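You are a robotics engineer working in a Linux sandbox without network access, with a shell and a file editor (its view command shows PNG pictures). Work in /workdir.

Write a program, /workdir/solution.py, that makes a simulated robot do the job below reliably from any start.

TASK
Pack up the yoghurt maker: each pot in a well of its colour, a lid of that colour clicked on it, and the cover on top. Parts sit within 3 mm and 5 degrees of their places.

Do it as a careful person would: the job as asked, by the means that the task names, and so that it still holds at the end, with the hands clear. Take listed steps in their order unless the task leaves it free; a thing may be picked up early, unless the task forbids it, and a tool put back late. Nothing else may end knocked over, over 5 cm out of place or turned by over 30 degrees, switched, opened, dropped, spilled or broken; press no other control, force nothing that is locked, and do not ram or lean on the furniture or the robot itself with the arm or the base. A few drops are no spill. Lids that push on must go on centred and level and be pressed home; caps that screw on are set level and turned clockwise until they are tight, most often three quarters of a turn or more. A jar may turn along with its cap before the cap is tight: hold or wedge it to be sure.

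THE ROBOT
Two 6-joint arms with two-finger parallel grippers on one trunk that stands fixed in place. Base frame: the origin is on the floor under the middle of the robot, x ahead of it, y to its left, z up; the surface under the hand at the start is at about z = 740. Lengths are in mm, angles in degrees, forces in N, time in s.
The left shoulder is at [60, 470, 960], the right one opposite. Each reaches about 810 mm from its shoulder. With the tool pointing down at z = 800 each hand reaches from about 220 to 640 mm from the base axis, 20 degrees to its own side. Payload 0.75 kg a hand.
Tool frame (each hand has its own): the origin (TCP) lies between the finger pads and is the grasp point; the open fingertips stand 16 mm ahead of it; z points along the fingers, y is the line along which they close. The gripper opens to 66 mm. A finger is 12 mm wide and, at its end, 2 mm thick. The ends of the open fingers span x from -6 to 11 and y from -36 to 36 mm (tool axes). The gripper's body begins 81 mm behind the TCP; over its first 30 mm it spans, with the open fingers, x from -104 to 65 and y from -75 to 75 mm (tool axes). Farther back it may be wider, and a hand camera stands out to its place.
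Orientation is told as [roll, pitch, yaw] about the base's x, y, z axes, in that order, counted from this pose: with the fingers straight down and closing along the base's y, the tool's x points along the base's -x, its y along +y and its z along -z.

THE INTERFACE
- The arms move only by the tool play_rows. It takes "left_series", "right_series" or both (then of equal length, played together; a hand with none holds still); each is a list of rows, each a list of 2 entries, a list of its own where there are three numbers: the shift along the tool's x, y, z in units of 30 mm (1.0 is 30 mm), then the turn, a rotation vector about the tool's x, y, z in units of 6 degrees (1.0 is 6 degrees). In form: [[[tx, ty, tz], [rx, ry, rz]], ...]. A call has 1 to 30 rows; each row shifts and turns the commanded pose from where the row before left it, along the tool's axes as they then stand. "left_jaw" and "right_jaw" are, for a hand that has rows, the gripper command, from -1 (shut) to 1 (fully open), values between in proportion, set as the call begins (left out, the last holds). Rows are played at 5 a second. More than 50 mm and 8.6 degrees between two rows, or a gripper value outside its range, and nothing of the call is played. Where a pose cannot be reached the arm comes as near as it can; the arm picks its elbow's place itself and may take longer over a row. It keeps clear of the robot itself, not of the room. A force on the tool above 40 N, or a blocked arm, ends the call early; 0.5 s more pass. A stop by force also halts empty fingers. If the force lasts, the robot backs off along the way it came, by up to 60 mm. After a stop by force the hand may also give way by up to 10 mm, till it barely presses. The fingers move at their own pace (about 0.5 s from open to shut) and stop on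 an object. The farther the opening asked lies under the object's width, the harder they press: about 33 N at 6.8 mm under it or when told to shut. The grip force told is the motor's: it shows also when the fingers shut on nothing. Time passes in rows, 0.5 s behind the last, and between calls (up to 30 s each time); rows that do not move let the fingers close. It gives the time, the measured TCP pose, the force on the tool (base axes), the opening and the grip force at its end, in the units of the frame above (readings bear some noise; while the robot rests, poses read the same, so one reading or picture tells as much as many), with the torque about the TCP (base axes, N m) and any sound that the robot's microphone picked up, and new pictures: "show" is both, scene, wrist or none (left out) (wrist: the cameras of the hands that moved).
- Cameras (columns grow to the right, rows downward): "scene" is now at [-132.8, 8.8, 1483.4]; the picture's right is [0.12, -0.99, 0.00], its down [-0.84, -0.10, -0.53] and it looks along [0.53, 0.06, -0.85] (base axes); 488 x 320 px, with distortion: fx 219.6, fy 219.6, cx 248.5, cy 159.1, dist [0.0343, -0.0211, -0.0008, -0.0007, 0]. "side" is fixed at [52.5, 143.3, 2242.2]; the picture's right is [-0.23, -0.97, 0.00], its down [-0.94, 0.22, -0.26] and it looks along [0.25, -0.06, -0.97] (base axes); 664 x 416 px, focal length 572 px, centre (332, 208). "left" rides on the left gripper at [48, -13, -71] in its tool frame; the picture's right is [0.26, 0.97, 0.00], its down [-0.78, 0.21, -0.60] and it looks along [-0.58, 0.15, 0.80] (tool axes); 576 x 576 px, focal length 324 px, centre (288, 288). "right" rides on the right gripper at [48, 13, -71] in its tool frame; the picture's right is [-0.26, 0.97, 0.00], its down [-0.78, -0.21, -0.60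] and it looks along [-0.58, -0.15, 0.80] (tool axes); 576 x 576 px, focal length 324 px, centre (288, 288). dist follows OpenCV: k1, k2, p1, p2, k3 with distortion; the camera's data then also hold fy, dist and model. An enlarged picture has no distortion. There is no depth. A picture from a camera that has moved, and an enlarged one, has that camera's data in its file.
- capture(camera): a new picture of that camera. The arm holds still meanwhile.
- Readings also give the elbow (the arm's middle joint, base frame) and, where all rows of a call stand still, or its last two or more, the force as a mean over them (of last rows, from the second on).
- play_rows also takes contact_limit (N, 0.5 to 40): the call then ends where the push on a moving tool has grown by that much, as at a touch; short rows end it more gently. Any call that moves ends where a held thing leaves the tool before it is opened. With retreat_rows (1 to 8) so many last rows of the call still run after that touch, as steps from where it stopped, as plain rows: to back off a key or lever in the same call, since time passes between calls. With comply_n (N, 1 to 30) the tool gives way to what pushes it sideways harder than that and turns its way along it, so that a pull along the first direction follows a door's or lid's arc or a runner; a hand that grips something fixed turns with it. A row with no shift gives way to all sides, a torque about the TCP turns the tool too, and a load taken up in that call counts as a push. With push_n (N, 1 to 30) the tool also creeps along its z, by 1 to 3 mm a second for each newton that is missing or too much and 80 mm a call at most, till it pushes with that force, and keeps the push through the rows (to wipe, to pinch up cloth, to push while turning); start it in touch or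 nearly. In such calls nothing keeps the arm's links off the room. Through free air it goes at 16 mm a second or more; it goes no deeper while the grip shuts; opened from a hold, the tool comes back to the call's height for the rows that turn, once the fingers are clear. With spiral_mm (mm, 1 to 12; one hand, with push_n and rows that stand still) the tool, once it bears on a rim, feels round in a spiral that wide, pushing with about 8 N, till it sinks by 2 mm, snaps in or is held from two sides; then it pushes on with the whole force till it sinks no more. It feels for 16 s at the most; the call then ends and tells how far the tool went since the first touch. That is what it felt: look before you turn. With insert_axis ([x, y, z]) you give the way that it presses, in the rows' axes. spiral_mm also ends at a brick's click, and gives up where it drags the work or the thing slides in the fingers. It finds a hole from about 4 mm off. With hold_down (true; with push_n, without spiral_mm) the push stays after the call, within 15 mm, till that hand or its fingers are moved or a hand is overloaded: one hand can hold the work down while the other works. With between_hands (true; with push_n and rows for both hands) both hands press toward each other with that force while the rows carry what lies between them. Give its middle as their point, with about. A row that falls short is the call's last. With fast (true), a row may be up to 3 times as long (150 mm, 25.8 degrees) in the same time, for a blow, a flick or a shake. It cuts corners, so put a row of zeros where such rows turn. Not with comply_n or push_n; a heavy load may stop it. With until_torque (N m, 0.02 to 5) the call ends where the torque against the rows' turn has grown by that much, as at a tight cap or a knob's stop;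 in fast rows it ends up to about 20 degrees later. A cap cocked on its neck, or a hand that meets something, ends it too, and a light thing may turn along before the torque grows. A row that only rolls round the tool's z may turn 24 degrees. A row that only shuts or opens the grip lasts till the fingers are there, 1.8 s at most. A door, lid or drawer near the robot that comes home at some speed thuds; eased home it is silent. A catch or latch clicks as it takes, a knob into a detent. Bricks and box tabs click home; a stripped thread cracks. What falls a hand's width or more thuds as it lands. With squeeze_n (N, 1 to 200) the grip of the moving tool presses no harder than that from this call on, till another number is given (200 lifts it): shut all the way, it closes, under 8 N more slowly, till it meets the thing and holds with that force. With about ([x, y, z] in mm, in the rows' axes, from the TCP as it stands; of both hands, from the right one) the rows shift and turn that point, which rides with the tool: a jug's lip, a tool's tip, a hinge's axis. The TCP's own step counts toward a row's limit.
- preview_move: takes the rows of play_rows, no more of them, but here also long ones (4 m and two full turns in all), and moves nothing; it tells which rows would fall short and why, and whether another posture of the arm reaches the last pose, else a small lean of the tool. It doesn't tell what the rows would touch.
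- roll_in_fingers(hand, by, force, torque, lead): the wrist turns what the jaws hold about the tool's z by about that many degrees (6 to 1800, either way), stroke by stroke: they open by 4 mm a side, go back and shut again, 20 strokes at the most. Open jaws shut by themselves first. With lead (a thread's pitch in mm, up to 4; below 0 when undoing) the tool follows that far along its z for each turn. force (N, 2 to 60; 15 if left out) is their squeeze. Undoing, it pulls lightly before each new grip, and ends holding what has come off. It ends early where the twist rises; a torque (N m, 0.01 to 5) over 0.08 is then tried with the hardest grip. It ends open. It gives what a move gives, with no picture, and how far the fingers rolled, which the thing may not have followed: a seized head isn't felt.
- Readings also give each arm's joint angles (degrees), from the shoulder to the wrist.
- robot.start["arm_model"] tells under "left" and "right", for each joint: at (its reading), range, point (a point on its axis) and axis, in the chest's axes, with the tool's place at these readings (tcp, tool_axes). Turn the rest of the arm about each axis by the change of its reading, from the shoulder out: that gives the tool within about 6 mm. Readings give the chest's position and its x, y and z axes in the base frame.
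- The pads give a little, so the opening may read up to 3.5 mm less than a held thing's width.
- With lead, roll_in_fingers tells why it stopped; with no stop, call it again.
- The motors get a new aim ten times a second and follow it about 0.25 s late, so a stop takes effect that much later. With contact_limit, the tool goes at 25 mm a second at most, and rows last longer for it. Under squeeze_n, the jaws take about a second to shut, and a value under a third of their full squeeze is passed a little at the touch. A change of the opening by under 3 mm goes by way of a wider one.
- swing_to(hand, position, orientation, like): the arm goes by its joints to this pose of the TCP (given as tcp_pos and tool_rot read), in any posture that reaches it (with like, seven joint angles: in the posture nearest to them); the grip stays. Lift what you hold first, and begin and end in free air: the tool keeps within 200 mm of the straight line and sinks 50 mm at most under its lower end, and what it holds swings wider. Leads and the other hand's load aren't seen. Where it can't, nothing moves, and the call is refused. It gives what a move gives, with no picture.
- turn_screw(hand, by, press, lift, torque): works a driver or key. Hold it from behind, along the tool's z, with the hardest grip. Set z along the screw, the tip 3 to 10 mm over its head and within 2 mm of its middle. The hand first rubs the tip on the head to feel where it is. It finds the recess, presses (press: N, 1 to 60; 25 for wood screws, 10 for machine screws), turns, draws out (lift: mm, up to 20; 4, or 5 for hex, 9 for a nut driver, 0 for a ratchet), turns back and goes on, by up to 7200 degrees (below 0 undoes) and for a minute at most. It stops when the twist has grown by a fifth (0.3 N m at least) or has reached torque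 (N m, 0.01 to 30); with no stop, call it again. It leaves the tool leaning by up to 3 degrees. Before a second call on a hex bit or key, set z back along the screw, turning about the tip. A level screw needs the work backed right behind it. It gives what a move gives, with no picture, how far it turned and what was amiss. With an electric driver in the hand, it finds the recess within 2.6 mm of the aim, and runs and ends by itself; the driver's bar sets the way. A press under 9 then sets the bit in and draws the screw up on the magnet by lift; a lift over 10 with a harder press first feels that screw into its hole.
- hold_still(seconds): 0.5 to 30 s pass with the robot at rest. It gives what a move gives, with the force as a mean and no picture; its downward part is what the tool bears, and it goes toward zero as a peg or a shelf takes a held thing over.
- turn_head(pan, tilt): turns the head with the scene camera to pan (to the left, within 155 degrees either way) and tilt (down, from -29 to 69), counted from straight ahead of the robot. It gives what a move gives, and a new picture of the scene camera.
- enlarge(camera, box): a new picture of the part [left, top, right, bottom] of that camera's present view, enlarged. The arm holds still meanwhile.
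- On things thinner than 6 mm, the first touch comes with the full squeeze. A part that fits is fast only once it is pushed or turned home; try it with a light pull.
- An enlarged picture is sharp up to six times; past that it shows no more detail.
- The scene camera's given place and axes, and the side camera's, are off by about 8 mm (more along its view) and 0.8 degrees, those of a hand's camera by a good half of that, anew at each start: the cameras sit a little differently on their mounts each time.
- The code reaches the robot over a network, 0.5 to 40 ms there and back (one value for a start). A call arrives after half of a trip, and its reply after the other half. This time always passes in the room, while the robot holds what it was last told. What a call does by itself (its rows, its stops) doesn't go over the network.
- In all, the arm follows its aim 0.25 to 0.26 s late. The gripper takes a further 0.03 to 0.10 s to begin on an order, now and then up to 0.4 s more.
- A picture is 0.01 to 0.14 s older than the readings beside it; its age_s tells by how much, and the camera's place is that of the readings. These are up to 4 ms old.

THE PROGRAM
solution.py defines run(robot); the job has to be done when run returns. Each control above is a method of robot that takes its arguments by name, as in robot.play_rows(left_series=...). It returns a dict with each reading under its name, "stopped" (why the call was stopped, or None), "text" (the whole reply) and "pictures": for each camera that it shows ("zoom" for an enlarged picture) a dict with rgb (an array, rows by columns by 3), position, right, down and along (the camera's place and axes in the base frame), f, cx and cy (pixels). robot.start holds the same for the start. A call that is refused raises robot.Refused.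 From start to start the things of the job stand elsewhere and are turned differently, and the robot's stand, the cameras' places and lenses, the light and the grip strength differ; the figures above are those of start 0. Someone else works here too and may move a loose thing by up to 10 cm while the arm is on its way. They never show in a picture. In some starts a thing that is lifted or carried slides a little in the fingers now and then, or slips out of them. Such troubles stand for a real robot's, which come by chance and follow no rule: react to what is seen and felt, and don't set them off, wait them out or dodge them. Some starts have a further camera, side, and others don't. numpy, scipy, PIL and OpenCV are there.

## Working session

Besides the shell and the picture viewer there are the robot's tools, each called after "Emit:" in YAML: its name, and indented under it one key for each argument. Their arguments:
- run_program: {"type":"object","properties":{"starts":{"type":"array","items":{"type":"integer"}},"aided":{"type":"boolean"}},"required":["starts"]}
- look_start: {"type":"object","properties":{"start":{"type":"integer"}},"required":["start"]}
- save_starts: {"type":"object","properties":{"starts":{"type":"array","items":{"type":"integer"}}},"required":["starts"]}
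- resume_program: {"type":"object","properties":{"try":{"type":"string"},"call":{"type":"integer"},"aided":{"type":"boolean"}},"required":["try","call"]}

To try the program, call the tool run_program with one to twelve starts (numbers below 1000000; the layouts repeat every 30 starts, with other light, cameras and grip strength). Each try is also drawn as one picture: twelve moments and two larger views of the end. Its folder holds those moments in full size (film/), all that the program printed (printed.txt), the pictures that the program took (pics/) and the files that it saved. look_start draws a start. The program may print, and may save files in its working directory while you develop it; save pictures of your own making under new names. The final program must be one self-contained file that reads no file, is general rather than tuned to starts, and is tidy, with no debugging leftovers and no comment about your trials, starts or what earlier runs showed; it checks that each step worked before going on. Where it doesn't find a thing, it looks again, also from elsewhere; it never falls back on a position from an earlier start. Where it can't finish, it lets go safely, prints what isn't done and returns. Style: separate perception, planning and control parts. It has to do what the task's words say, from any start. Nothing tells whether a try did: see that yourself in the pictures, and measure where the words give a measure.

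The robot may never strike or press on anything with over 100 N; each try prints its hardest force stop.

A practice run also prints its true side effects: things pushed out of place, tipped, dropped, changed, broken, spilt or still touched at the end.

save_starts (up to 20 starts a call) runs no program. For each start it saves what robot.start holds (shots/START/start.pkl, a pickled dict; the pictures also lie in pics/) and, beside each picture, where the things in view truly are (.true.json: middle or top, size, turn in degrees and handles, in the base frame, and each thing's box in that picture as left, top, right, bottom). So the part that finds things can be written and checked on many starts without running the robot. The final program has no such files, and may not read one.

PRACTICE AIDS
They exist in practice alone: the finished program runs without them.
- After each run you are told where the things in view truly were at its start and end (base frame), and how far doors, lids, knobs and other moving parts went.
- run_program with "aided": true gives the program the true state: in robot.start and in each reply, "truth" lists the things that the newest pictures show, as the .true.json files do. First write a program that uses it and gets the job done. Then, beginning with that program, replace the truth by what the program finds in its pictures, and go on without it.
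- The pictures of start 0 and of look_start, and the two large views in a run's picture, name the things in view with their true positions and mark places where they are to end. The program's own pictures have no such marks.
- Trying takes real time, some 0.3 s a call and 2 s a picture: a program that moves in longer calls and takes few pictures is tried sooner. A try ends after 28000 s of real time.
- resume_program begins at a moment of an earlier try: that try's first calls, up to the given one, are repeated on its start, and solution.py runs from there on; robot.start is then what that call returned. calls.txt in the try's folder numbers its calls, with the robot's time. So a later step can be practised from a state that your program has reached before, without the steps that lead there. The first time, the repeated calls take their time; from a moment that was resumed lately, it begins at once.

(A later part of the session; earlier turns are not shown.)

```bash
cd /workdir && sed -n 421,600p src/c_world.py
```

```text
    def veiled(self, thing):
        """Whether a thing is seen through the cover, or is a part that stands behind the load."""
        screens = [other.solids[0] for other in self.world.others(thing)
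                   if other.kind == "cover" or (other.held and thing.kind != "base")]
        return hider(screens)(np.array([thing.middle, top_of(thing.kind, thing.pose)]), self.view.eye).any()

    def patches(self, colour):
        """The middle pixels and areas of the patches of a colour that no known thing explains."""
        view, base = self.view, self.world.base
        bodies = [apply(pose, solid.edge_points()) for thing in self.world.things
                  if thing.colour == colour and not thing.lost for pose, solid in thing.opaque]
        bodies += [apply(base.pose, well + Cylinder(RING_RADIUS, DECK_Z, RING_Z).edge_points())
                   for well, ring in zip(WELLS, WELL_COLOURS) if ring == colour]
        strange = np.ones(view.size[::-1], np.uint8)
        for body in bodies:
            points = apply(inverse(view.pose), body)
            if points[:, 2].min() > 0:
                cv2.fillConvexPoly(strange, cv2.convexHull(np.int32(np.clip(view.project(points), -9999, 9999))), 0)
        strange = cv2.erode(strange, np.ones((7, 7))) * (view.maps[colour] > 0.5)
        _, _, sizes, middles = cv2.connectedComponentsWithStats(strange)
        for pixel, size in zip(middles[1:], sizes[1:, cv2.CC_STAT_AREA]):
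            place = view.at_height(pixel, TABLE_Z + 40)
            area = size * (apply(inverse(view.pose), place)[2] / view.focal) ** 2
            if (350 < area < 30000 and self.plain(place) and beyond(self.world.table, place) < MOVED_BY
                    and not hider(self.hand, 0)(place[None], view.eye)[0]):
                yield pixel, area

    def identity(self, found):
        """Which thing a find may be: a lost one, a new one, or one that stood close by; or None."""
        alike = sorted((thing for thing in self.world.things if thing.sort == found.sort),
                       key=lambda thing: norm(thing.middle - found.middle))
        if self.world.missing(*found.sort):
            return next((thing for thing in alike if thing.lost), found)
        return next((thing for thing in alike if not (thing.held or thing.packed or thing in self.confirmed)
                     and norm(thing.middle - found.middle) < MOVED_BY), None)

    def accept(self, found, sighting):
        """Enters a find in the map if it is credible."""
        found.pose = sighting.pose
        thing = self.identity(found)
        kin = [other for other in self.world.others(thing)
               if other.colour == found.colour and not (other.lost or other.packed)]
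        if not thing or any(self.overlaps(found, other) and norm(found.middle - other.middle) < 60 for other in kin):
            return False
        unexpected = found.kind == "cover" or not (thing.lost or thing is found)
        disproofs = self.world.disproofs(found)
        if (sighting.shown < 0.4 or sighting.support < min(0.6 + 0.12 * (unexpected + disproofs), 0.85)
                or (disproofs and not self.near(found.pose))
                or not self.world.rests(found.kind, found.pose) or self.mistaken(found, sighting)):
            return False
        self.enter(thing, found.pose, self.doubt(found.pose))
        thing.packed = thing.kind == "pot" and any(self.world.sits(thing, well) and WELL_COLOURS[well] == thing.colour
                                                   for well in self.world.open_wells("pot"))
        self.confirmed.append(thing)
        return True

    def discover(self):
        """Explains strange patches by upright things that are missing or were moved there; tells whether it did."""
        view, candidates = self.view, []
        for colour in (RED, YELLOW, BLUE):
            for pixel, area in self.patches(colour):
                for kind in PATCH_Z if area < 3000 else ("pot", "lid"):
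                    for yaw in range(0, 180, 20 if kind == "cover" else 180):
                        found = self.standing(kind, colour, pixel, yaw)
                        if self.identity(found):
                            candidates.append((self.sight(found, 40), found))
        count = len(self.confirmed)
        for sighting, found in sorted(candidates, key=lambda candidate: -candidate[0].merit):
            found.pose = sighting.pose
            if sighting.support > 0.4 and self.identity(found):
                if not self.near(found.pose):
                    foot, top = found.pose[:3, 3], top_of(found.kind, found.pose)
                    rest = self.world.ground(foot) if tilt_of(found.pose) < 5 else TABLE_Z + 5
                    found.pose = shifted(found.pose, view.at_height(view.pixels(top), top[2] + rest - foot[2]) - top)
                self.accept(found, self.sight(found, 0))
        return len(self.confirmed) > count

    def seek_fallen(self, kind, colour):
        """Tries a missing part, from close by, in the base's open seats and in every attitude."""
        view, world = self.view, self.world
        found = Thing(kind, colour, np.eye(4), 0)
        hidden, rotations = self.hider(found), np.array(attitudes(kind))
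        middle = SHAPES[kind].height - (HANDLE_SIZE[2] if kind == "cover" else SHAPES[kind].height) / 2
        seats = [shifted(world.seat(kind, well), 4 * UP) for well in world.open_wells(kind)]
        guesses = shortlist(view, kind, colour, filter(self.near, seats), 10, 2, hidden)
        for pixel, _ in sorted(self.patches(colour), key=lambda patch: -patch[1])[:3]:
            poses = np.vstack([frame(rotations, view.at_height(pixel, TABLE_Z + z) - middle * rotations[..., 2])
                               for z in range(10, 150, 18)])
            if self.near(poses[-1]):
                guesses += shortlist(view, kind, colour, poses[world.rests(kind, poses)], 16, 6, hidden)
        spread = [12, 12, 8 if kind == "cover" else 1, 10, 10, 10]
        sightings = [fit(view, kind, colour, guess, spread, 5, hidden) for guess in guesses]
        if kind == "pot":
            sightings = [by_its_neck(view, colour, sighting, hidden) if tilt_of(sighting.pose) > 45 else sighting
                         for sighting in sightings if sighting.support > 0.3]
        for sighting in sorted(sightings, key=lambda sighting: -sighting.merit):
            edge_on = kind == "lid" and abs(unit(view.eye - sighting.pose[:3, 3]) @ sighting.pose[:3, 2]) < 0.3
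            unclear = tilt_of(sighting.pose) > 15 and (edge_on or sighting.shown < 0.55)
            if unclear or self.accept(found, sighting):
                break


# ======================================================================================
# Perception: calibration of the joints' offsets and the cameras' mounts
# ======================================================================================

BASE_SPREAD = np.array([0.03, 0.03, 3, 20, 20, 0.3])
JOINT_SPREAD = np.array([1.0, 0.7, 0.7, 1.5, 1.5, 3.0])
HAND_MOUNT_SPREAD = np.array([0.4, 0.4, 0.4, 4, 4, 6])
SCENE_MOUNT_SPREAD = np.array([0.7, 0.7, 0.7, 7, 7, 12])
MODEL_NOISE = np.array([0.05, 0.05, 0.05, 0.2, 0.2, 0.2])


class Fix:
    """A sighting kept in the camera's own frame, so that it can be held against any calibration."""

    def __init__(self, view, sighting):
        self.pose = inverse(view.pose) @ sighting.pose
        spread = inverse(sighting.weight + 1e-6 * np.eye(6)) + np.diag(MODEL_NOISE ** 2)
        self.whiten = np.linalg.cholesky(inverse(spread)).T

    def misfit(self, camera, pose):
        return self.whiten @ pose_to_twist(inverse(camera @ self.pose) @ pose)


def solve(misfits, spread):
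    """The most likely unknowns, given their spread about zero and the misfits that they leave."""
    return spread * least_squares(lambda x: np.r_[misfits(x * spread), x], np.zeros(len(spread)),
                                  loss="soft_l1", f_scale=3.0, ftol=1e-5).x


def calibrate_arms(fingers, shots, base):
    """Gives the base's pose, and each arm's joint offsets and camera mount.

    For each arm, fingers holds a fix of its fingers, and shots pairs of joint readings and a fix of the base.
    """

    def unpack(x):
        return base @ twist_to_pose(x[:6]), {arm: (own[:6], arm.told_mount @ twist_to_pose(own[6:]))
                                             for arm, own in zip(shots, x[6:].reshape(-1, 12))}

    def misfits(x):
        true_base, arms = unpack(x)
        found = []
        for arm, (offsets, mount) in arms.items():
            found += [fingers[arm].misfit(mount, np.eye(4))] if arm in fingers else []
            found += [fix.misfit(arm.kinematics.forward(reading + offsets) @ mount, true_base)
                      for reading, fix in shots[arm]]
        return np.concatenate(found)

    return unpack(solve(misfits, np.r_[BASE_SPREAD, np.tile(np.r_[JOINT_SPREAD, HAND_MOUNT_SPREAD], len(shots))]))


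def calibrate_scene(camera, fix, base):
    """The correction of the scene camera's pose that puts its fix on the base's known pose."""
    return twist_to_pose(solve(lambda x: fix.misfit(camera @ twist_to_pose(x), base), SCENE_MOUNT_SPREAD))
```

```bash
cd /workdir && cat src/d_plan.py
```

```text
# ======================================================================================
# Planning
# ======================================================================================

REACH = 601.0  # of the wrist from the shoulder
LIMIT_MARGIN = np.array([7, -0.6, 5, 45, 5, 15])
SAFE_Z = 865.0  # the empty hand travels above this
MOST_OVERHANG = 90.0
BODY_MARGIN = 8.0  # the shape of the gripper's body is known less well than that of its fingers
CLEAR_OF = {"pot": 40.0, "lid": 28.0, "cover": 32.0}  # the rise that takes the fingertips clear of a part
PITCHES = np.r_[-90, -75, -62, -55:-39:5, -30, -20, -10, 0, 7, 15:45:5, 45:68:2.5, 71, 75, 90]
TURNS = {"pot": np.arange(0, 360, 10), "lid": np.arange(0, 360, 10), "cover": np.array([0, 180])}
WIDTH = {"pot": 2 * POT_RADIUS, "lid": 2 * LID_RADIUS, "cover": HANDLE_SIZE[1]}
GRASP_GAP = {"pot": OPEN_GAP, "lid": OPEN_GAP, "cover": 36.0}
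RELEASE_GAP = {"pot": 61.0, "lid": 62.0, "cover": 30.0}
IMPOSSIBLE, RELAY_COST, MISHAP_COST = 1e3, 5.0, 1.5

# The arm takes a thing with this grip (the tool's pose in the thing's frame) and sets it down: on a
# free spot if one is given, else in its seat at this well.
Move = namedtuple("Move", "cost arm thing grip spot well", defaults=[None] * 5)
NO_MOVE = Move(IMPOSSIBLE)


def cheapest(moves):
    return min([NO_MOVE, *moves], key=lambda move: move.cost)


def grips(arm, kind, pose):
    """Tool poses in the frame of a part at this pose, by pitch and by turn about the part's axis."""
    rotation = rot(1, -PITCHES) @ FINGERS_DOWN
    tips = np.array(finger_section(0, 0)) * [1, 0, 1] - GRIP_POINT
    dip = -(rotation @ tips.T)[:, 2].min(1)
    height = {"pot": np.full(len(dip), 52.0), "lid": dip + 2.2, "cover": dip + COVER_SIZE[2] + 2.5}[kind]
    tools = frame(rotation, height[:, None] * UP - rotation @ GRIP_POINT)
    if kind != "cover":
        tools = np.vstack([tools, overturned(kind) @ tools])
    return turns(arm, kind, pose) @ tools[:, None]


def turns(arm, kind, pose):
    """The turns that leave a part's shape as it is; a round part's begin straight away from the shoulder."""
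    away = (pose[:3, 3] - arm.kinematics.shoulder) * [1, 1, 0] if abs(pose[2, 2]) > 0.7 else UP
    return frame(rot(2, TURNS[kind] + (kind != "cover") * heading_of(away @ pose[:3, :3])))


def nearest_turn(kind, pose, like):
    """The pose turned about its axis, as far as the part's shape allows, to be most like another."""
    turn = heading_of((inverse(pose) @ like)[:3, 0])
    return pose @ frame(rot(2, 180 * np.round(turn / 180) if kind == "cover" else turn))


def regripped(thing, planned, grip):
    """The same grip on a thing whose pose has been measured anew."""
    return inverse(thing.pose) @ nearest_turn(thing.kind, thing.pose, planned) @ grip


def withdrawn(tools, distance):
    """Tool poses moved up, square to the fingers' closing line, so that these slide off what is between them."""
    closing = tools[..., :3, 1]
    return shifted(tools, distance * unit(UP - closing * closing[..., 2:]))


def lean_cost(lean, seating):
    """A part goes into the base best from a hand that stands upright."""
    scale, limit = (22, 41) if seating else (64, 76)
    return (lean / scale) ** 2 + IMPOSSIBLE * (lean > limit)


def least_lean(arm, points):
    """About how far the hand must lean out to reach these points of the table."""
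    span = norm(points[..., :2] - arm.kinematics.shoulder[:2])
    return np.degrees(np.arcsin(np.clip((span - 582) / 208, 0, 1)))


def joint_strain(arm, tools):
    """How awkward each series of close tool poses is for the arm."""
    joints, wrist = arm.kinematics.inverse(tools) - arm.offsets, arm.kinematics.wrist(tools)
    low, high = arm.kinematics.limits.T
    possible = ((joints > low + LIMIT_MARGIN) & (joints < high - LIMIT_MARGIN)).all(-1)
    possible &= (abs(joints[..., 0]) < 110) & (joints[..., 4] > 5)
    possible &= (norm(wrist) < REACH) & (norm(wrist[..., :2]) > 150)
    strain = ((joints[..., 3] / 60) ** 2 + (joints[..., 5] / 110) ** 2 + np.exp((norm(wrist) - 594) / 6)
              + np.maximum(25 - joints[..., 4], 0) / 10 + np.maximum(joints[..., [1, 2]] - [66, 150], 0).sum(-1) / 2)
    smooth = np.ptp(joints[..., [3, 5]], axis=-2).max(-1) < 50
    return np.where(possible.all(-1) & smooth, strain.max(-1), IMPOSSIBLE)


def stations(tools):
    """The poses on the way down to each of these."""
    return np.stack([withdrawn(tools, distance) for distance in (0, 14, 35, 70)], axis=-3)


def posture_cost(arm, tools, seating):
    lean = np.degrees(np.arccos(np.clip(-tools[..., 2, 2], -1, 1)))
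    return (joint_strain(arm, stations(tools)) + lean_cost(lean, seating)
            + IMPOSSIBLE * (abs(tools[..., 2, 1]) > 0.6))


def clearance(solids, points, ceiling):
    """How far the points are from the solids; those above the ceiling count as clear."""
    room, low = np.full(points.shape[:-1], 50.0), points[..., 2] < ceiling
    room[low] = distance_to(solids, points[low])
    return room


def within_reach(kinematics, tools):
    """The tool poses, drawn in toward the shoulder as far as the arm needs."""
    wrist = kinematics.wrist(tools)
    excess = np.maximum(norm(wrist[..., :2]) - np.sqrt(np.maximum(REACH ** 2 - wrist[..., 2] ** 2, 0)), 0)
    return shifted(tools, -excess[..., None] * unit(wrist * [1, 1, 0]))


def swept(kinematics, start, end, anchor, places):
    """Tool poses that take a point of the tool along these places, the wrist turning evenly from start to end.

    Where the way makes the forearm steeper, the hand bows with it, so that the wrist never straightens and flips.
    """
    even = np.linspace(kinematics.inverse(start), kinematics.inverse(end), len(places))
    tools, outward = kinematics.forward(even), rot(2, kinematics.bearing(places))
    attitude = rot(2, -kinematics.bearing(apply(tools, anchor))) @ tools[:, :3, :3]
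    unbowed = frame(outward @ attitude, places - outward @ attitude @ anchor)
    steeper = (kinematics.inverse(unbowed) - even)[:, 1:3].sum(1)
    spare = np.maximum(even[:, 4] * np.cos(np.radians(even[:, 3])) - 14, 0)
    rotation = outward @ rot(1, np.maximum(steeper - spare, 0)) @ attitude
    return frame(rotation, places - rotation @ anchor)


def legs_by(kinematics, start, across, end):
    """The joint paths up from a pose, along a series of poses, and down to a pose."""
    across = within_reach(kinematics, across)
    up, down = (frame(pose[:3, :3], np.linspace(pose[:3, 3], top[:3, 3], 10))
                for pose, top in ((start, across[0]), (end, across[-1])))
    joints = np.unwrap(kinematics.inverse(np.vstack([up, across, down[::-1]])), period=360, axis=0)
    return np.split(joints, [len(up), -len(down)])


def flight(arm, tool):
    """The way of the empty hand: up, straight across above everything, and down to the tool pose."""
    kinematics, wrist = arm.kinematics, -arm.kinematics.hand * UP
    across = swept(kinematics, arm.tool, tool, wrist, np.linspace(apply(arm.tool, wrist), apply(tool, wrist), 25))
    lift = np.maximum(SAFE_Z - apply(across, hand_points(arm.gap))[..., 2].min(1), 0)
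    return legs_by(kinematics, arm.tool, shifted(across, lift[:, None] * UP), tool)


def parked(kinematics):
    """High above the shoulder, where the hand is out of the other's way and hides nothing."""
    return frame(rot(1, -25) @ FINGERS_DOWN, kinematics.shoulder + [300, 0, 215])


class Planner:
    """Chooses arms, grips, places and ways that keep the hand clear of what the map holds."""

    def __init__(self, world, arms):
        self.world, self.arms = world, arms
        self.mishaps = {arm: [] for arm in arms}  # the tool's poses when steps failed

    def wariness(self, arm, tools):
        """The cost of tool poses much like those in which a step has failed before."""
        changes = (inverse(failed) @ tools for failed in self.mishaps[arm])
        return sum(MISHAP_COST * (norm(change[:, :3, 3]) < 70) * (norm(change[:, :3, :3] - np.eye(3)).max(1) < 0.25)
                   for change in changes)

    def edge_cost(self, points):
        """The cost of the hand's points sticking out over the table's edges, or over the robot's own stand."""
        overhang = self.world.overhang(points).max(-1)
        fouls = ((points[..., 0] < STAND_FRONT) & (points[..., 2] < STAND_TOP + 20)).any(-1)
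        return (np.maximum(overhang - 20, 0) / 35) ** 2 + IMPOSSIBLE * ((overhang > MOST_OVERHANG) | fouls)

    def strain(self, arm, thing, pose, grip, gap, seating=False):
        """The cost of coming down to a thing at this pose with each grip, the fingers this far apart."""
        tools = pose @ grip
        cost = posture_cost(arm, tools, seating) + self.wariness(arm, tools)
        possible = cost < IMPOSSIBLE
        if possible.any():
            hand = hand_points(gap)
            points = apply(stations(tools[possible]), hand)
            near = [solid for solid in self.world.solids(thing) if distance_to([solid], pose[:3, 3]) < 230]
            room = clearance(near, points, SAFE_Z).min(1)
            leeway = (room - BODY_MARGIN * (hand[:, 2] < -40)).min(1)
            floor = min(TABLE_Z, apply(pose, edge_points(thing.kind))[:, 2].min())
            height = (points[:, 0, :, 2] - floor - (hand[:, 2] < -20) * (BOARD_SIZE[2] + 5)).min(1)
            boards = clearance(self.world.boards, points[:, 0], TABLE_Z + BOARD_SIZE[2] - 2).min(1)
            cost[possible] += (IMPOSSIBLE * ((room.min(1) < 1.5) | (height < 0)) + self.edge_cost(points[:, 0])
                               + 6 * np.exp(-np.maximum(leeway, -6) / 4) + 5 * np.exp(-boards / 5))
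        return cost

    def transfer(self, thing, start, goal, seating):
        """The best way for either arm to take a thing from start to goal."""
        options = []
        for arm in self.arms:
            taking, putting = (grips(arm, thing.kind, pose) for pose in (start, goal))
            least = posture_cost(arm, start @ taking, False).min(1) + posture_cost(arm, goal @ putting, seating).min(1)
            options += zip(least, [arm] * len(least), taking, putting)
        best = NO_MOVE
        for least, arm, taking, putting in sorted(options, key=lambda option: option[0]):
            if least >= best.cost:
                break
            cost = (self.strain(arm, thing, start, taking, GRASP_GAP[thing.kind])
                    + self.strain(arm, thing, goal, putting, RELEASE_GAP[thing.kind], seating).min())
            best = cheapest([best, Move(cost.min(), arm, thing, taking[cost.argmin()])])
        return best

    def relay(self, thing, spot, goal, seating):
        """The move to a spot from which the thing can be taken on to a goal, at the cost of both."""
        onward = self.transfer(thing, spot, goal, seating).cost + RELAY_COST
        first = self.transfer(thing, thing.pose, spot, False) if onward < IMPOSSIBLE else NO_MOVE
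        return first._replace(cost=first.cost + onward, spot=spot)

    def packing(self, thing, well):
        """The next move that brings a thing to its seat: straight there, by a relay, or turning it up by halves."""
        seat = self.world.seat(thing.kind, well)
        best = self.transfer(thing, thing.pose, seat, True)._replace(well=well)
        for tried, spot in enumerate(self.spots(thing, seat)):
            if best.cost < RELAY_COST + (2 if tried < 3 else 10):
                return best
            best = cheapest([best, self.relay(thing, spot, seat, True)])
        if best.cost >= IMPOSSIBLE and thing.fallen and thing.kind != "cover":
            return self.turning(thing, seat)
        return best

    def turning(self, thing, seat):
        """The move that lays an overturned part on its side, or else takes it as it lies to a roomier spot."""
        kind, best, spots = thing.kind, NO_MOVE, list(self.spots(thing, seat))
        for tried, spot in enumerate(spots):
            if tried < 3 or best.cost >= IMPOSSIBLE:
                sides = (resting(kind, rot(2, yaw) @ rot(1, 90), spot[:3, 3]) for yaw in range(0, 360, 45))
                best = cheapest([best, *(self.relay(thing, side, spot, False) for side in sides)])
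        if best.cost < IMPOSSIBLE:
            return best
        goals = (resting(kind, thing.pose[:3, :3], spot[:3, 3])
                 for spot in spots if norm(spot[:3, 3] - thing.middle) > 80)
        return cheapest(self.transfer(thing, thing.pose, goal, False)._replace(spot=goal) for goal in goals)

    def spots(self, thing, seat):
        """Free, flat places between a thing and its seat, well in from the table's edges; the best first."""
        world, radius = self.world, norm(edge_points(thing.kind)[:, :2]).max()
        places = grid(np.arange(260, world.base.pose[0, 3] + 101, 10), np.arange(*WORK_AREA[:, 1], 10), [TABLE_Z])
        places = places[beyond(world.table, places) < 20 - radius]
        ground = world.ground(places[:, None] + spokes(12) * 42)
        places[:, 2] = ground[:, 0]
        room = distance_to(world.solids(thing), places + 5 * UP) - radius
        cost = (4 * np.exp(-np.maximum(room, 0) / 20) + 4 * np.exp(beyond(world.table, places) / 50)
                + IMPOSSIBLE * ((np.ptp(ground, axis=1) > 0) | (room < 18)))
        for end, seating, weight in ((thing.middle, False, 2), (seat[:3, 3], True, 1)):
            leans = np.array([np.maximum(least_lean(arm, places), least_lean(arm, end)) for arm in self.arms])
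            cost += norm(places - end) / 500 + weight * lean_cost(np.minimum(leans, 75), seating).min(0)
        for _ in range(12):
            if len(cost) and cost.min() < IMPOSSIBLE:
                place = places[cost.argmin()]
                cost = cost + IMPOSSIBLE * (norm(places - place) < 45)
                yield frame(rot(2, heading_of(thing.pose[:3, 0])), place)

    def next_move(self):
        """Deals first with what lies astray on the base, then fills the wells that are hardest to reach."""
        world, kind = self.world, self.world.stage()
        loose = [thing for thing in world.things if thing.kind == kind and not (thing.packed or thing.lost)]
        wells = sorted(world.open_wells(kind), key=lambda well: -min(
            norm(world.seat(kind, well)[:3, 3] - arm.kinematics.shoulder) for arm in self.arms))
        strays = [thing for thing in loose if world.on_base(thing)]
        for things in (strays, loose):
            for well in wells:
                room = apply(world.seat(kind, well), edge_points(kind))
                in_the_way = {stray for stray in strays if distance_to(stray.solids, room).min() <= 0}
                move = cheapest(self.packing(thing, well) for thing in things
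                                if (well is None or thing.colour == WELL_COLOURS[well]) and in_the_way <= {thing})
                if move.cost < IMPOSSIBLE:
                    return move
        return NO_MOVE

    def setting_down(self, arm, goal):
        """The goal, turned about its axis as best suits the grip that the arm has; None if no turn does."""
        turned = turns(arm, arm.load.kind, goal)
        cost = self.strain(arm, arm.load, goal, turned @ arm.grip, RELEASE_GAP[arm.load.kind])
        return goal @ turned[cost.argmin()] if cost.min() < IMPOSSIBLE else None

    def lookout(self, arm, tool):
        """A pose back from this one, with much the same turn, from which the camera sees between the fingers."""
        leans, backs = grid(np.arange(-45, 46, 7.5), [0, 65, 110, 170]).T
        shares = np.array([0, 0.3, 0.6, 1])[:, None]
        tools = tool @ frame(rot(1, shares * leans)) @ frame(position=-(shares * backs)[..., None] * UP)
        points = apply(tools, hand_points(OPEN_GAP))
        room = np.minimum(clearance(self.world.solids(), points, SAFE_Z), points[..., 2] - TABLE_Z).min(-1)
        cost = (joint_strain(arm, np.swapaxes(tools, 0, 1)) + self.edge_cost(points[-1])
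                + (leans / 20) ** 2 + abs(backs - 65) / 20 + 3 * (1 + tools[-1, :, 2, 2])
                + IMPOSSIBLE * (room.min(0) < np.minimum(room[0], 8) - 1))
        return tools[-1, cost.argmin()] if cost.min() < IMPOSSIBLE else tool

    def viewpoint(self, arm, target, distance, pitch, turn):
        """A tool pose from which the hand's camera sees the target, leaning out or standing back as need be."""
        for extra in range(0, 70, 10):
            rotation = rot(2, arm.kinematics.bearing(target)) @ rot(1, -pitch - extra) @ FINGERS_DOWN @ rot(2, turn)
            sights = np.arange(distance, distance + 300, 20)[:, None] * unit(np.array([0, -0.15, 1]))
            tools = frame(rotation, target - apply(arm.mount, sights) @ rotation.T)
            points = apply(tools, hand_points(OPEN_GAP))
            good = ((joint_strain(arm, tools[:, None]) < IMPOSSIBLE) & (points[..., 2].min(1) > SAFE_Z)
                    & (self.world.overhang(points).max(1) < MOST_OVERHANG - 30))
            if good.any():
                return tools[good][0]
        return None

    def lane(self, arm, start, end, radius):
        """The way across the table for a load's middle: round things rather than over them, away from the edges."""
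        world = self.world
        nodes = np.vstack([start[:2], end[:2], grid(*(np.arange(low, high, 12) for low, high in WORK_AREA.T))])
        span, outside = norm(nodes - arm.kinematics.shoulder[:2]), beyond(world.table, nodes)
        height = world.relief(nodes, radius + 18, arm.load) - TABLE_Z
        cost = (1 + height / 12 + 8 * np.exp(np.minimum(outside, 60) / 30)
                + 50 * ((span > max(*span[:2], 560) + 5) | (span < min(*span[:2], 330) - 5)))
        a, b = KDTree(nodes).query_pairs(28, output_type="ndarray").T
        graph = csr_matrix(((norm(nodes[a] - nodes[b]) + 0.1) * (cost[a] + cost[b]), (a, b)), (len(nodes),) * 2)
        onward, way = dijkstra(graph, directed=False, indices=1, return_predecessors=True)[1], [0]
        while way[-1] != 1:
            way.append(onward[way[-1]])
        run = np.r_[0, np.cumsum(norm(np.diff(nodes[way], axis=0)) + 1e-3)]
        places = resampled(nodes[way], run, np.linspace(0, run[-1], 16 + int(run[-1] / 8)))
        chord = np.linspace(start, end, len(places))
        bulge = np.pad(places - chord[:, :2], ((10, 10), (0, 0)), "reflect", reflect_type="odd")
        return chord + np.insert(gaussian_filter1d(bulge, 2.0, axis=0)[10:-10], 2, 0, axis=1)

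    def carriage(self, arm, tool):
        """The way of a loaded hand to a tool pose, no higher than the things below call for."""
        kind, load = arm.load.kind, inverse(arm.grip)
        body, anchor = apply(load, edge_points(kind)), apply(load, SHAPES[kind].height / 2 * UP)
        places = self.lane(arm, apply(arm.tool, anchor), apply(tool, anchor), norm(edge_points(kind)[:, :2]).max())
        across = within_reach(arm.kinematics, swept(arm.kinematics, arm.tool, tool, anchor, places))
        places = apply(across, anchor)
        points = apply(across, np.vstack([body, hand_points(arm.gap)]))
        relief = self.world.relief(points, 9, arm.load)
        needed = places[:, 2] + (relief + np.where(relief > TABLE_Z + 30, 24, 16) - points[..., 2]).max(1)
        needed[[0, -1]] = np.maximum(needed, places[:, 2])[[0, -1]]
        run = np.r_[0, np.cumsum(norm(np.diff(places[:, :2], axis=0)) + 1)]
        heights = (needed - 1.2 * abs(run[:, None] - run)).max(1)
        return legs_by(arm.kinematics, arm.tool, shifted(across, (heights - places[:, 2])[:, None] * UP), tool)
```

```bash
cd /workdir && cat src/e_control.py src/f_watch.py
```

```text
# ======================================================================================
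# Control
# ======================================================================================

STIFFNESS = np.array([43.0, 265, 227, 78, 37, 10.4])  # N m per radian
LEAST_STEP = 0.02  # degrees
BLOCKING_FORCE, MOST_MISS = 12.0, 16.0  # more than the joints' friction can account for
# What a fine move may miss by, as a twist in the base's axes.
LEEWAY, COVER_LEEWAY = np.array([1.2, 1.2, 2.5, 0.4, 0.4, 1.5]), np.array([0.4, 0.4, 0.2, 0.4, 0.4, 1])
ROW_SHIFT, ROW_TURN, MOST_ROWS = 30.0, 6.0, 30
FAST, CARRYING, SLOW, CREEPING = 36.0, 26.0, 12.0, 3.0  # mm per row


class Setback(Exception):
    """A step did not work; the job takes stock and tries again."""


def lead(kinematics, joints, way):
    """How far each joint's command must lead it against sag and friction, rising (way 1) or falling (-1)."""
    span = norm(kinematics.forward(joints)[:2, 3] - kinematics.shoulder[:2])
    sag = np.array([0, 0.16 - span / 390, -0.55, 0, 0, 0])
    return sag + way * np.array([0.28, 0.1 + span / 1000, 0.38, 0.05, 0.03, 0.22])


def paced(kinematics, path, speed):
    """Samples a joint path row by row, easing in and out."""
    poses = kinematics.forward(path)
    angles = Rotation.from_matrix(np.swapaxes(poses[:-1, :3, :3], 1, 2) @ poses[1:, :3, :3]).magnitude()
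    effort = np.max([norm(np.diff(poses[:, :3, 3], axis=0)) / speed, np.degrees(angles) / 6.5,
                     abs(np.diff(path, axis=0)).max(1) / 9], axis=0)
    done = np.r_[0, np.cumsum(effort + 1e-6)]
    count = int(np.ceil(done[-1] + 1.6)) if done[-1] > 0.5 else 1
    pace = np.minimum(1, 0.4 * (1 + np.minimum(np.arange(count), np.arange(count)[::-1])))
    return resampled(path, done, np.cumsum(pace) / pace.sum() * done[-1])


class Arm:
    """One arm: its calibration, its latest readings, and moves that make up for its soft joints."""

    def __init__(self, robot, side):
        self.robot, self.side = robot, side
        self.kinematics = Kinematics(robot.start, side)
        self.heard_snap = False
        self._read(robot.start)
        self.way = np.zeros(6)
        self.command = self.holding_command
        self.offsets = np.zeros(6)
        picture = robot.start["pictures"][side]
        self.first_view = View(picture, told_pose(picture))
        self.mount = self.told_mount = inverse(self.tool) @ self.first_view.pose
        self.load, self.grip, self.load_seen = None, None, False

    def _read(self, reply):
        turn = Rotation.from_euler("xyz", reply[self.side + "_tool_rot"], degrees=True).as_matrix()
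        self.reading = self.kinematics.inverse(frame(turn @ FINGERS_DOWN, reply[self.side + "_tcp_pos"]))
        self.reply, self.gap = reply, reply[self.side + "_finger_gap"]
        self.heard_snap |= "snap" in reply["text"]

    @property
    def joints(self):
        return self.reading + self.offsets

    @property
    def holding_command(self):
        """The command that would have brought the joints to rest where they are."""
        return self.reading + lead(self.kinematics, self.reading, self.way)

    @property
    def tool(self):
        return self.kinematics.forward(self.joints)

    @property
    def solids(self):
        """What the hand itself puts in its camera's way."""
        return [(self.tool, box) for box in finger_boxes(self.gap)]

    @property
    def point(self):
        """The point of the tool frame that counts in fine moves: the load's foot, or the fingertips."""
        return inverse(self.grip)[:3, 3] if self.load else GRIP_POINT

    @property
    def leeway(self):
        return COVER_LEEWAY if self.load and self.load.kind == "cover" else LEEWAY

    def holds(self, thing):
        """Whether the fingers have closed across a thing's full width, or round a pot's neck."""
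        return -(9 if thing.kind == "pot" else 3.8) < self.gap - WIDTH[thing.kind] < 2.5

    def miss(self, tool):
        return apply(self.tool, self.point) - apply(tool, self.point)

    def view(self):
        self.play([self.command], show="wrist")
        return View(self.reply["pictures"][self.side], self.tool @ self.mount)

    def enlarged_view(self, box):
        picture = self.robot.enlarge(camera=self.side, box=[int(edge) for edge in box])["pictures"]["zoom"]
        return View(picture, self.tool @ self.mount)

    def play(self, commands, **options):
        """Sends joint commands as rows of tool motion."""
        for first in range(0, len(commands), MOST_ROWS):
            batch = commands[first:first + MOST_ROWS]
            poses = self.kinematics.forward([self.command, *batch])
            steps = [pose_to_twist(step) for step in inverse(poses[:-1]) @ poses[1:]]
            rows = [[(step[3:] / ROW_SHIFT).tolist(), (step[:3] / ROW_TURN).tolist()] for step in steps]
            try:
                self._read(self.robot.play_rows(**{self.side + "_series": rows}, **options))
            except self.robot.Refused as refusal:
                raise Setback(f"the {self.side} arm refused a move: {refusal}") from refusal
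            self.command = np.array(batch[-1])
            if self.reply["stopped"]:
                self.command, self.way = self.reading.copy(), np.zeros(6)
                raise Setback(f"the {self.side} arm was stopped: {self.reply['stopped']}")
            if "out of reach" in self.reply["text"]:
                self.command = self.holding_command
                raise Setback(f"the {self.side} arm fell short of a pose")

    def follow(self, legs, speed):
        """Leads the joints along the legs of a path; gives which of them were moved."""
        at, command, commands = self.reading, self.command, []
        legs = [leg for leg in legs if np.ptp(leg, axis=0).max() > 0.1] or legs[-1:]
        goals = np.vstack([paced(self.kinematics, leg, speed) for leg in legs]) - self.offsets
        for goal in np.clip(goals, *self.kinematics.limits.T):
            moves = abs(goal - at) > LEAST_STEP
            self.way = np.where(moves, np.sign(goal - at), self.way)
            at = np.where(moves, goal, at)
            command = np.where(moves, goal + lead(self.kinematics, goal, self.way), command)
            commands.append(command)
        moved = command != self.command
        lead_in = np.linspace(self.command, commands[0], 2 + int(abs(commands[0] - self.command).max() / 3))[1:-1]
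        self.play([*lead_in, *commands, command])
        return moved

    def learn(self, gain):
        """In free air, where the joints came to rest tells what the robot's command truly is."""
        self.command = self.command + gain * (self.holding_command - self.command)

    def travel(self, legs):
        self.learn(self.follow(legs, CARRYING if self.load else FAST))

    def slopes(self, joints):
        """The twist of the hand's point, in the base's axes, for a degree of each joint."""
        tool, nearby = self.kinematics.forward(joints), self.kinematics.forward(joints + 0.01 * np.eye(6))
        return 100 * np.c_[Rotation.from_matrix(nearby[:, :3, :3] @ tool[:3, :3].T).as_rotvec(degrees=True),
                           apply(nearby, self.point) - apply(tool, self.point)]

    def bend_for(self, force):
        """How far the commands must lead the joints for the hand's point to press down with this force."""
        return np.degrees(np.degrees(-force * self.slopes(self.joints)[:, 5] / 1000) / STIFFNESS)

    def easiest(self, tool):
        """Joints near enough to a pose that leave the sticky ones alone, or at least do not turn them back."""
        goal = self.kinematics.inverse(tool)
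        slopes = self.slopes(goal) / self.leeway
        for sticky, onward in (([0, 1, 2], 1e-3), ([0, 1, 2], np.inf), ([1, 2], np.inf), ([1], np.inf)):
            bounds = np.full((2, 6), np.inf) * [[-1], [1]]
            bounds[:, sticky] = [sign * np.where(self.way[sticky] == sign, onward, 1e-3) for sign in (-1, 1)]
            best = lsq_linear(slopes.T, (goal - self.joints) @ slopes, bounds, method="bvls")
            if norm(best.fun) < 1:
                return self.joints + best.x
        return goal

    def glide(self, tool, speed=SLOW, free=True):
        """Goes to a pose close by; gives how far the hand stayed from it."""
        goal = self.easiest(tool)
        if abs(goal - self.joints).max() > 75:
            raise Setback(f"the {self.side} wrist would have to swing round")
        moved = self.follow([np.linspace(self.joints, goal, 8)], speed)
        if free and self.reply[self.side + "_wrist_force"][2] > BLOCKING_FORCE:
            raise Setback(f"the {self.side} hand has come down on something")
        if free and norm(self.miss(tool)) < MOST_MISS:
            self.learn(0.6 * moved)
        return self.miss(tool)

    def settle(self, tool, slack=2.0):
        """Corrects till the hand is within so many leeways of a pose."""
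        for attempt in range(8):
            turn = Rotation.from_matrix(self.tool[:3, :3] @ tool[:3, :3].T).as_rotvec(degrees=True)
            if norm(np.r_[turn, self.miss(tool)] / self.leeway) < slack * (1 + attempt / 6):
                return
            if norm(self.glide(tool)) > MOST_MISS:
                break
        if norm(self.miss(tool) * [1, 1, 0.6]) > 4:
            raise Setback(f"the {self.side} hand is held up")

    def press(self, force):
        """Bears down with a force and lets off again; gives the height that the hand's point came down to."""
        rest, bend = self.command, self.bend_for(force)
        steps = 2 + int(force / 4)
        self.play([rest + bend * min(step / steps, 1) for step in range(1, steps + 3)])
        height = apply(self.tool, self.point)[2]
        self.play([rest + bend / 2, rest])
        return height

    def unflip(self):
        """Brings a wrist that has flipped over back to its usual posture, well above the table."""
        if self.reply[self.side + "_joint angles"][5] < 0:
            goal = parked(self.kinematics)
            joints = self.kinematics.inverse(goal)
            self._read(self.robot.swing_to(
                hand=self.side, position=goal[:3, 3].tolist(), like=np.insert(joints, 2, 0).tolist(),
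                orientation=Rotation.from_matrix(goal[:3, :3] @ FINGERS_DOWN).as_euler("xyz", degrees=True).tolist()))
            self.command, self.way = joints, np.zeros(6)

    def set_jaw(self, gap):
        self.play([self.command] * 4, **{self.side + "_jaw": float(np.clip(2 * gap / OPEN_GAP - 1, -1, 1))})


# ======================================================================================
# Control: the looks that keep the map and the calibration right
# ======================================================================================

HAND_DOUBT, SCENE_DOUBT = 0.004, 0.005  # mm per mm of distance
HEAD_POSES = ((0, 50), (8, 55), (-8, 45))
# Views of the hand's camera: its distance, the hand's pitch and the hand's turn.
CALIBRATION_VIEWS = ((330, 0, 0), (260, -10, 65), (380, 25, 10), (250, -25, 0), (260, -10, -65), (230, 5, 0))
CLOSE_VIEWS = ((250, -20, 0), (250, -10, 60), (250, -10, -60))


class Watcher:
    """Takes the cameras to where they are needed and feeds their pictures to the map."""

    def __init__(self, robot, world, planner, arms):
        self.robot, self.world, self.planner, self.arms = robot, world, planner, arms
        self.scene_mount = None

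    def park(self, but=None):
        for arm in self.arms:
            if arm is not but and norm(arm.tool[:3, 3] - parked(arm.kinematics)[:3, 3]) > 60:
                arm.travel(flight(arm, parked(arm.kinematics)))

    def nearest_first(self, point):
        return sorted(self.arms, key=lambda arm: norm(arm.kinematics.shoulder - point))

    def scene_pictures(self, pan, tilt):
        """Enlarged pictures that together cover the work area."""
        self.park()
        whole = self.robot.turn_head(pan=pan, tilt=tilt)["pictures"]["scene"]
        lens = Lens(whole, told_pose(whole))
        pixels = np.clip(lens.pixels(grid(*WORK_AREA.T, [TABLE_Z, TABLE_Z + 90])), 0, lens.size)
        tile = np.round(lens.size / 2.9)
        low = np.minimum(pixels.min(0), lens.size - tile)
        high = np.maximum(pixels.max(0) - tile, low)
        counts = np.ceil((high - low) / (tile - 8)).astype(int) + 1
        boxes = (np.r_[corner, corner + tile].astype(int) for corner in grid(*map(np.linspace, low, high, counts)))
        return [self.robot.enlarge(camera="scene", box=box.tolist())["pictures"]["zoom"] for box in boxes]

    def begin(self):
        """Finds the base, calibrates the arms and cameras on it, and maps the table."""
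        world = self.world
        for head in HEAD_POSES:
            pictures = self.scene_pictures(*head)
            told = told_pose(pictures[0])
            sighting = find_base(overhead(pictures, told))
            if sighting.support > 0.4:
                break
        else:
            raise Setback("the base is nowhere to be seen")
        world.base = Thing("base", None, shifted(sighting.pose, (TABLE_Z - sighting.pose[2, 3]) * UP), 1.5)
        self.calibrate()
        self.scene_mount = calibrate_scene(told, Fix(Lens(pictures[0], told), sighting), world.base.pose)
        view = overhead(pictures, told @ self.scene_mount)
        world.boards = find_boards(view)
        Mapper(world, view, SCENE_DOUBT).update()
        world.mark_out_table()

    def calibrate(self):
        """Shows the base to both hands' cameras from several sides, and solves for what their readings lack."""
        base, first_guess = self.world.base, self.world.base.pose
        fingers, shots = {}, {}
        for arm in self.nearest_first(base.middle):
            self.park(but=arm)
            views, shots[arm] = [arm.first_view], []
            for distance, pitch, turn in CALIBRATION_VIEWS:
                tool = self.planner.viewpoint(arm, top_of("base", base.pose), distance, pitch, turn)
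                if tool is None:
                    continue
                arm.travel(flight(arm, tool))
                views.append(arm.view())
                sighting = find_fingers(views, arm.tool)
                if sighting.merit > 0.75:
                    fingers[arm] = Fix(views[-1], sighting)
                view, sighting = self.sight_base(arm, views[-1])
                if sighting.support > 0.6 and sighting.shown > 0.3:
                    shots[arm].append((arm.reading, Fix(view, sighting)))
                    base.pose, solved = calibrate_arms(fingers, shots, first_guess)
                    for each, (offsets, mount) in solved.items():
                        each.offsets, each.mount = offsets, mount
            LOG(arm.side, "cal", len(shots[arm]), *(a.offsets for a in self.arms), base.pose[:3, 3])
            if len(shots[arm]) < 3 or arm not in fingers:
                raise Setback(f"the {arm.side} camera does not see the base and its fingers well")

    def sight_base(self, arm, view):
        """Fits the empty base freely, in an enlarged picture if it shows small."""
        hidden, spread = hider(arm.solids), [4, 4, 4, 20, 20, 20]
        guess = align(view, "base", None, self.world.base.pose, 50, hidden)
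        sighting = fit(view, "base", None, guess, spread, 10, hidden)
        pixels = view.pixels(apply(sighting.pose, edge_points("base")))
        side = np.ptp(pixels, axis=0).max()
        if side < 300 and sighting.support > 0.4:
            corner = np.clip(pixels.mean(0) - side / 2, 0, view.size - side)
            view = arm.enlarged_view(np.r_[corner, corner + side])
            sighting = fit(view, "base", None, sighting.pose, spread, 3, hidden)
        return view, sighting

    def look(self, arm, *wanted):
        """Updates the map, and the grip on what the hand holds, from the hand's camera; gives the things seen."""
        view, load = arm.view(), arm.load
        if load:
            sighting = sight_load(view, load, arm.tool, arm.grip)
            arm.load_seen = arm.holds(load) and sighting.merit > 0.28
            LOG("  in hand", pose_to_twist(arm.grip @ inverse(arm.tool) @ sighting.pose), sighting[2:], arm.gap)
            if arm.load_seen:
                arm.grip = inverse(sighting.pose) @ arm.tool
            load.pose = arm.tool @ inverse(arm.grip)
        _all = self.world.others(); _was = [t.pose for t in _all]; _t0 = _time.process_time()  # LOG
        seen = Mapper(self.world, view, HAND_DOUBT, arm.solids).update(*wanted)
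        LOG("  look %.1fs" % (_time.process_time() - _t0), len(seen), *["LOST " + str(t) for t in _all if t.lost], *["UNSEEN " + str(t) for t in wanted if t not in seen], *[f"{t} {(top_of(t.kind, t.pose) - top_of(t.kind, b)).round(1)}" + " tilt %.0f" % tilt_of(t.pose) * (tilt_of(t.pose) > 3) for t, b in zip(_all, _was) if t in seen and (t in wanted or norm(t.pose[:3, 3] - b[:3, 3]) > 10)])
        return seen

    def look_at(self, point, distance, pitch, turn, *wanted):
        """Looks at a point with the nearest hand that can."""
        for arm in self.nearest_first(point):
            tool = self.planner.viewpoint(arm, point, distance, pitch, turn)
            if tool is not None:
                self.park(but=arm)
                arm.travel(flight(arm, tool))
                return self.look(arm, *wanted)
        return []

    def survey(self):
        """Updates the map from the scene camera; gives the places where a missing thing's colour shows."""
        world, pictures = self.world, self.scene_pictures(*HEAD_POSES[0])
        view = overhead(pictures, told_pose(pictures[0]) @ self.scene_mount)
        if world.base.lost:
            sighting = find_base(view)
            if sighting.support > 0.3:
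                world.place(world.base, sighting.pose, 8)
        mapper = Mapper(world, view, SCENE_DOUBT)
        mapper.update()
        LOG("  survey", [str(t) for t in world.things if t.lost], world.lacking)
        patches = [patch for colour in {colour for kind, colour in STOCK if world.missing(kind, colour)}
                   for patch in mapper.patches(colour)]
        return [view.at_height(pixel, TABLE_Z + 30) for pixel, _ in sorted(patches, key=lambda patch: -patch[1])[:3]]

    def search(self):
        """Seeks what is missing: where it was, where the scene camera hints, and then place by place."""
        world = self.world
        for place in [thing.middle for thing in world.others() if thing.lost]:
            self.search_at(place, CLOSE_VIEWS[:2])
        if world.lacking:
            for place in self.survey():
                self.search_at(place, CLOSE_VIEWS)
        self.search_at(world.base.middle, CLOSE_VIEWS)
        for place in world.base.middle + grid([-110, 150], np.arange(-3, 4) * 200, [0]):
            if beyond(world.table, place) < 50:
                self.search_at(place, CLOSE_VIEWS[:1])

    def search_at(self, place, views):
        for view in views:
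            if self.world.lacking:
                self.look_at(place, *view)

    def inspect(self, *things):
        """Looks at things in the base, from several sides if need be; tells whether it saw them all."""
        unseen = set(things)
        for view in CLOSE_VIEWS:
            if not all(thing.lost for thing in unseen):
                unseen -= set(self.look_at(np.mean([thing.middle for thing in unseen], axis=0), *view, *unseen))
        return not unseen
```

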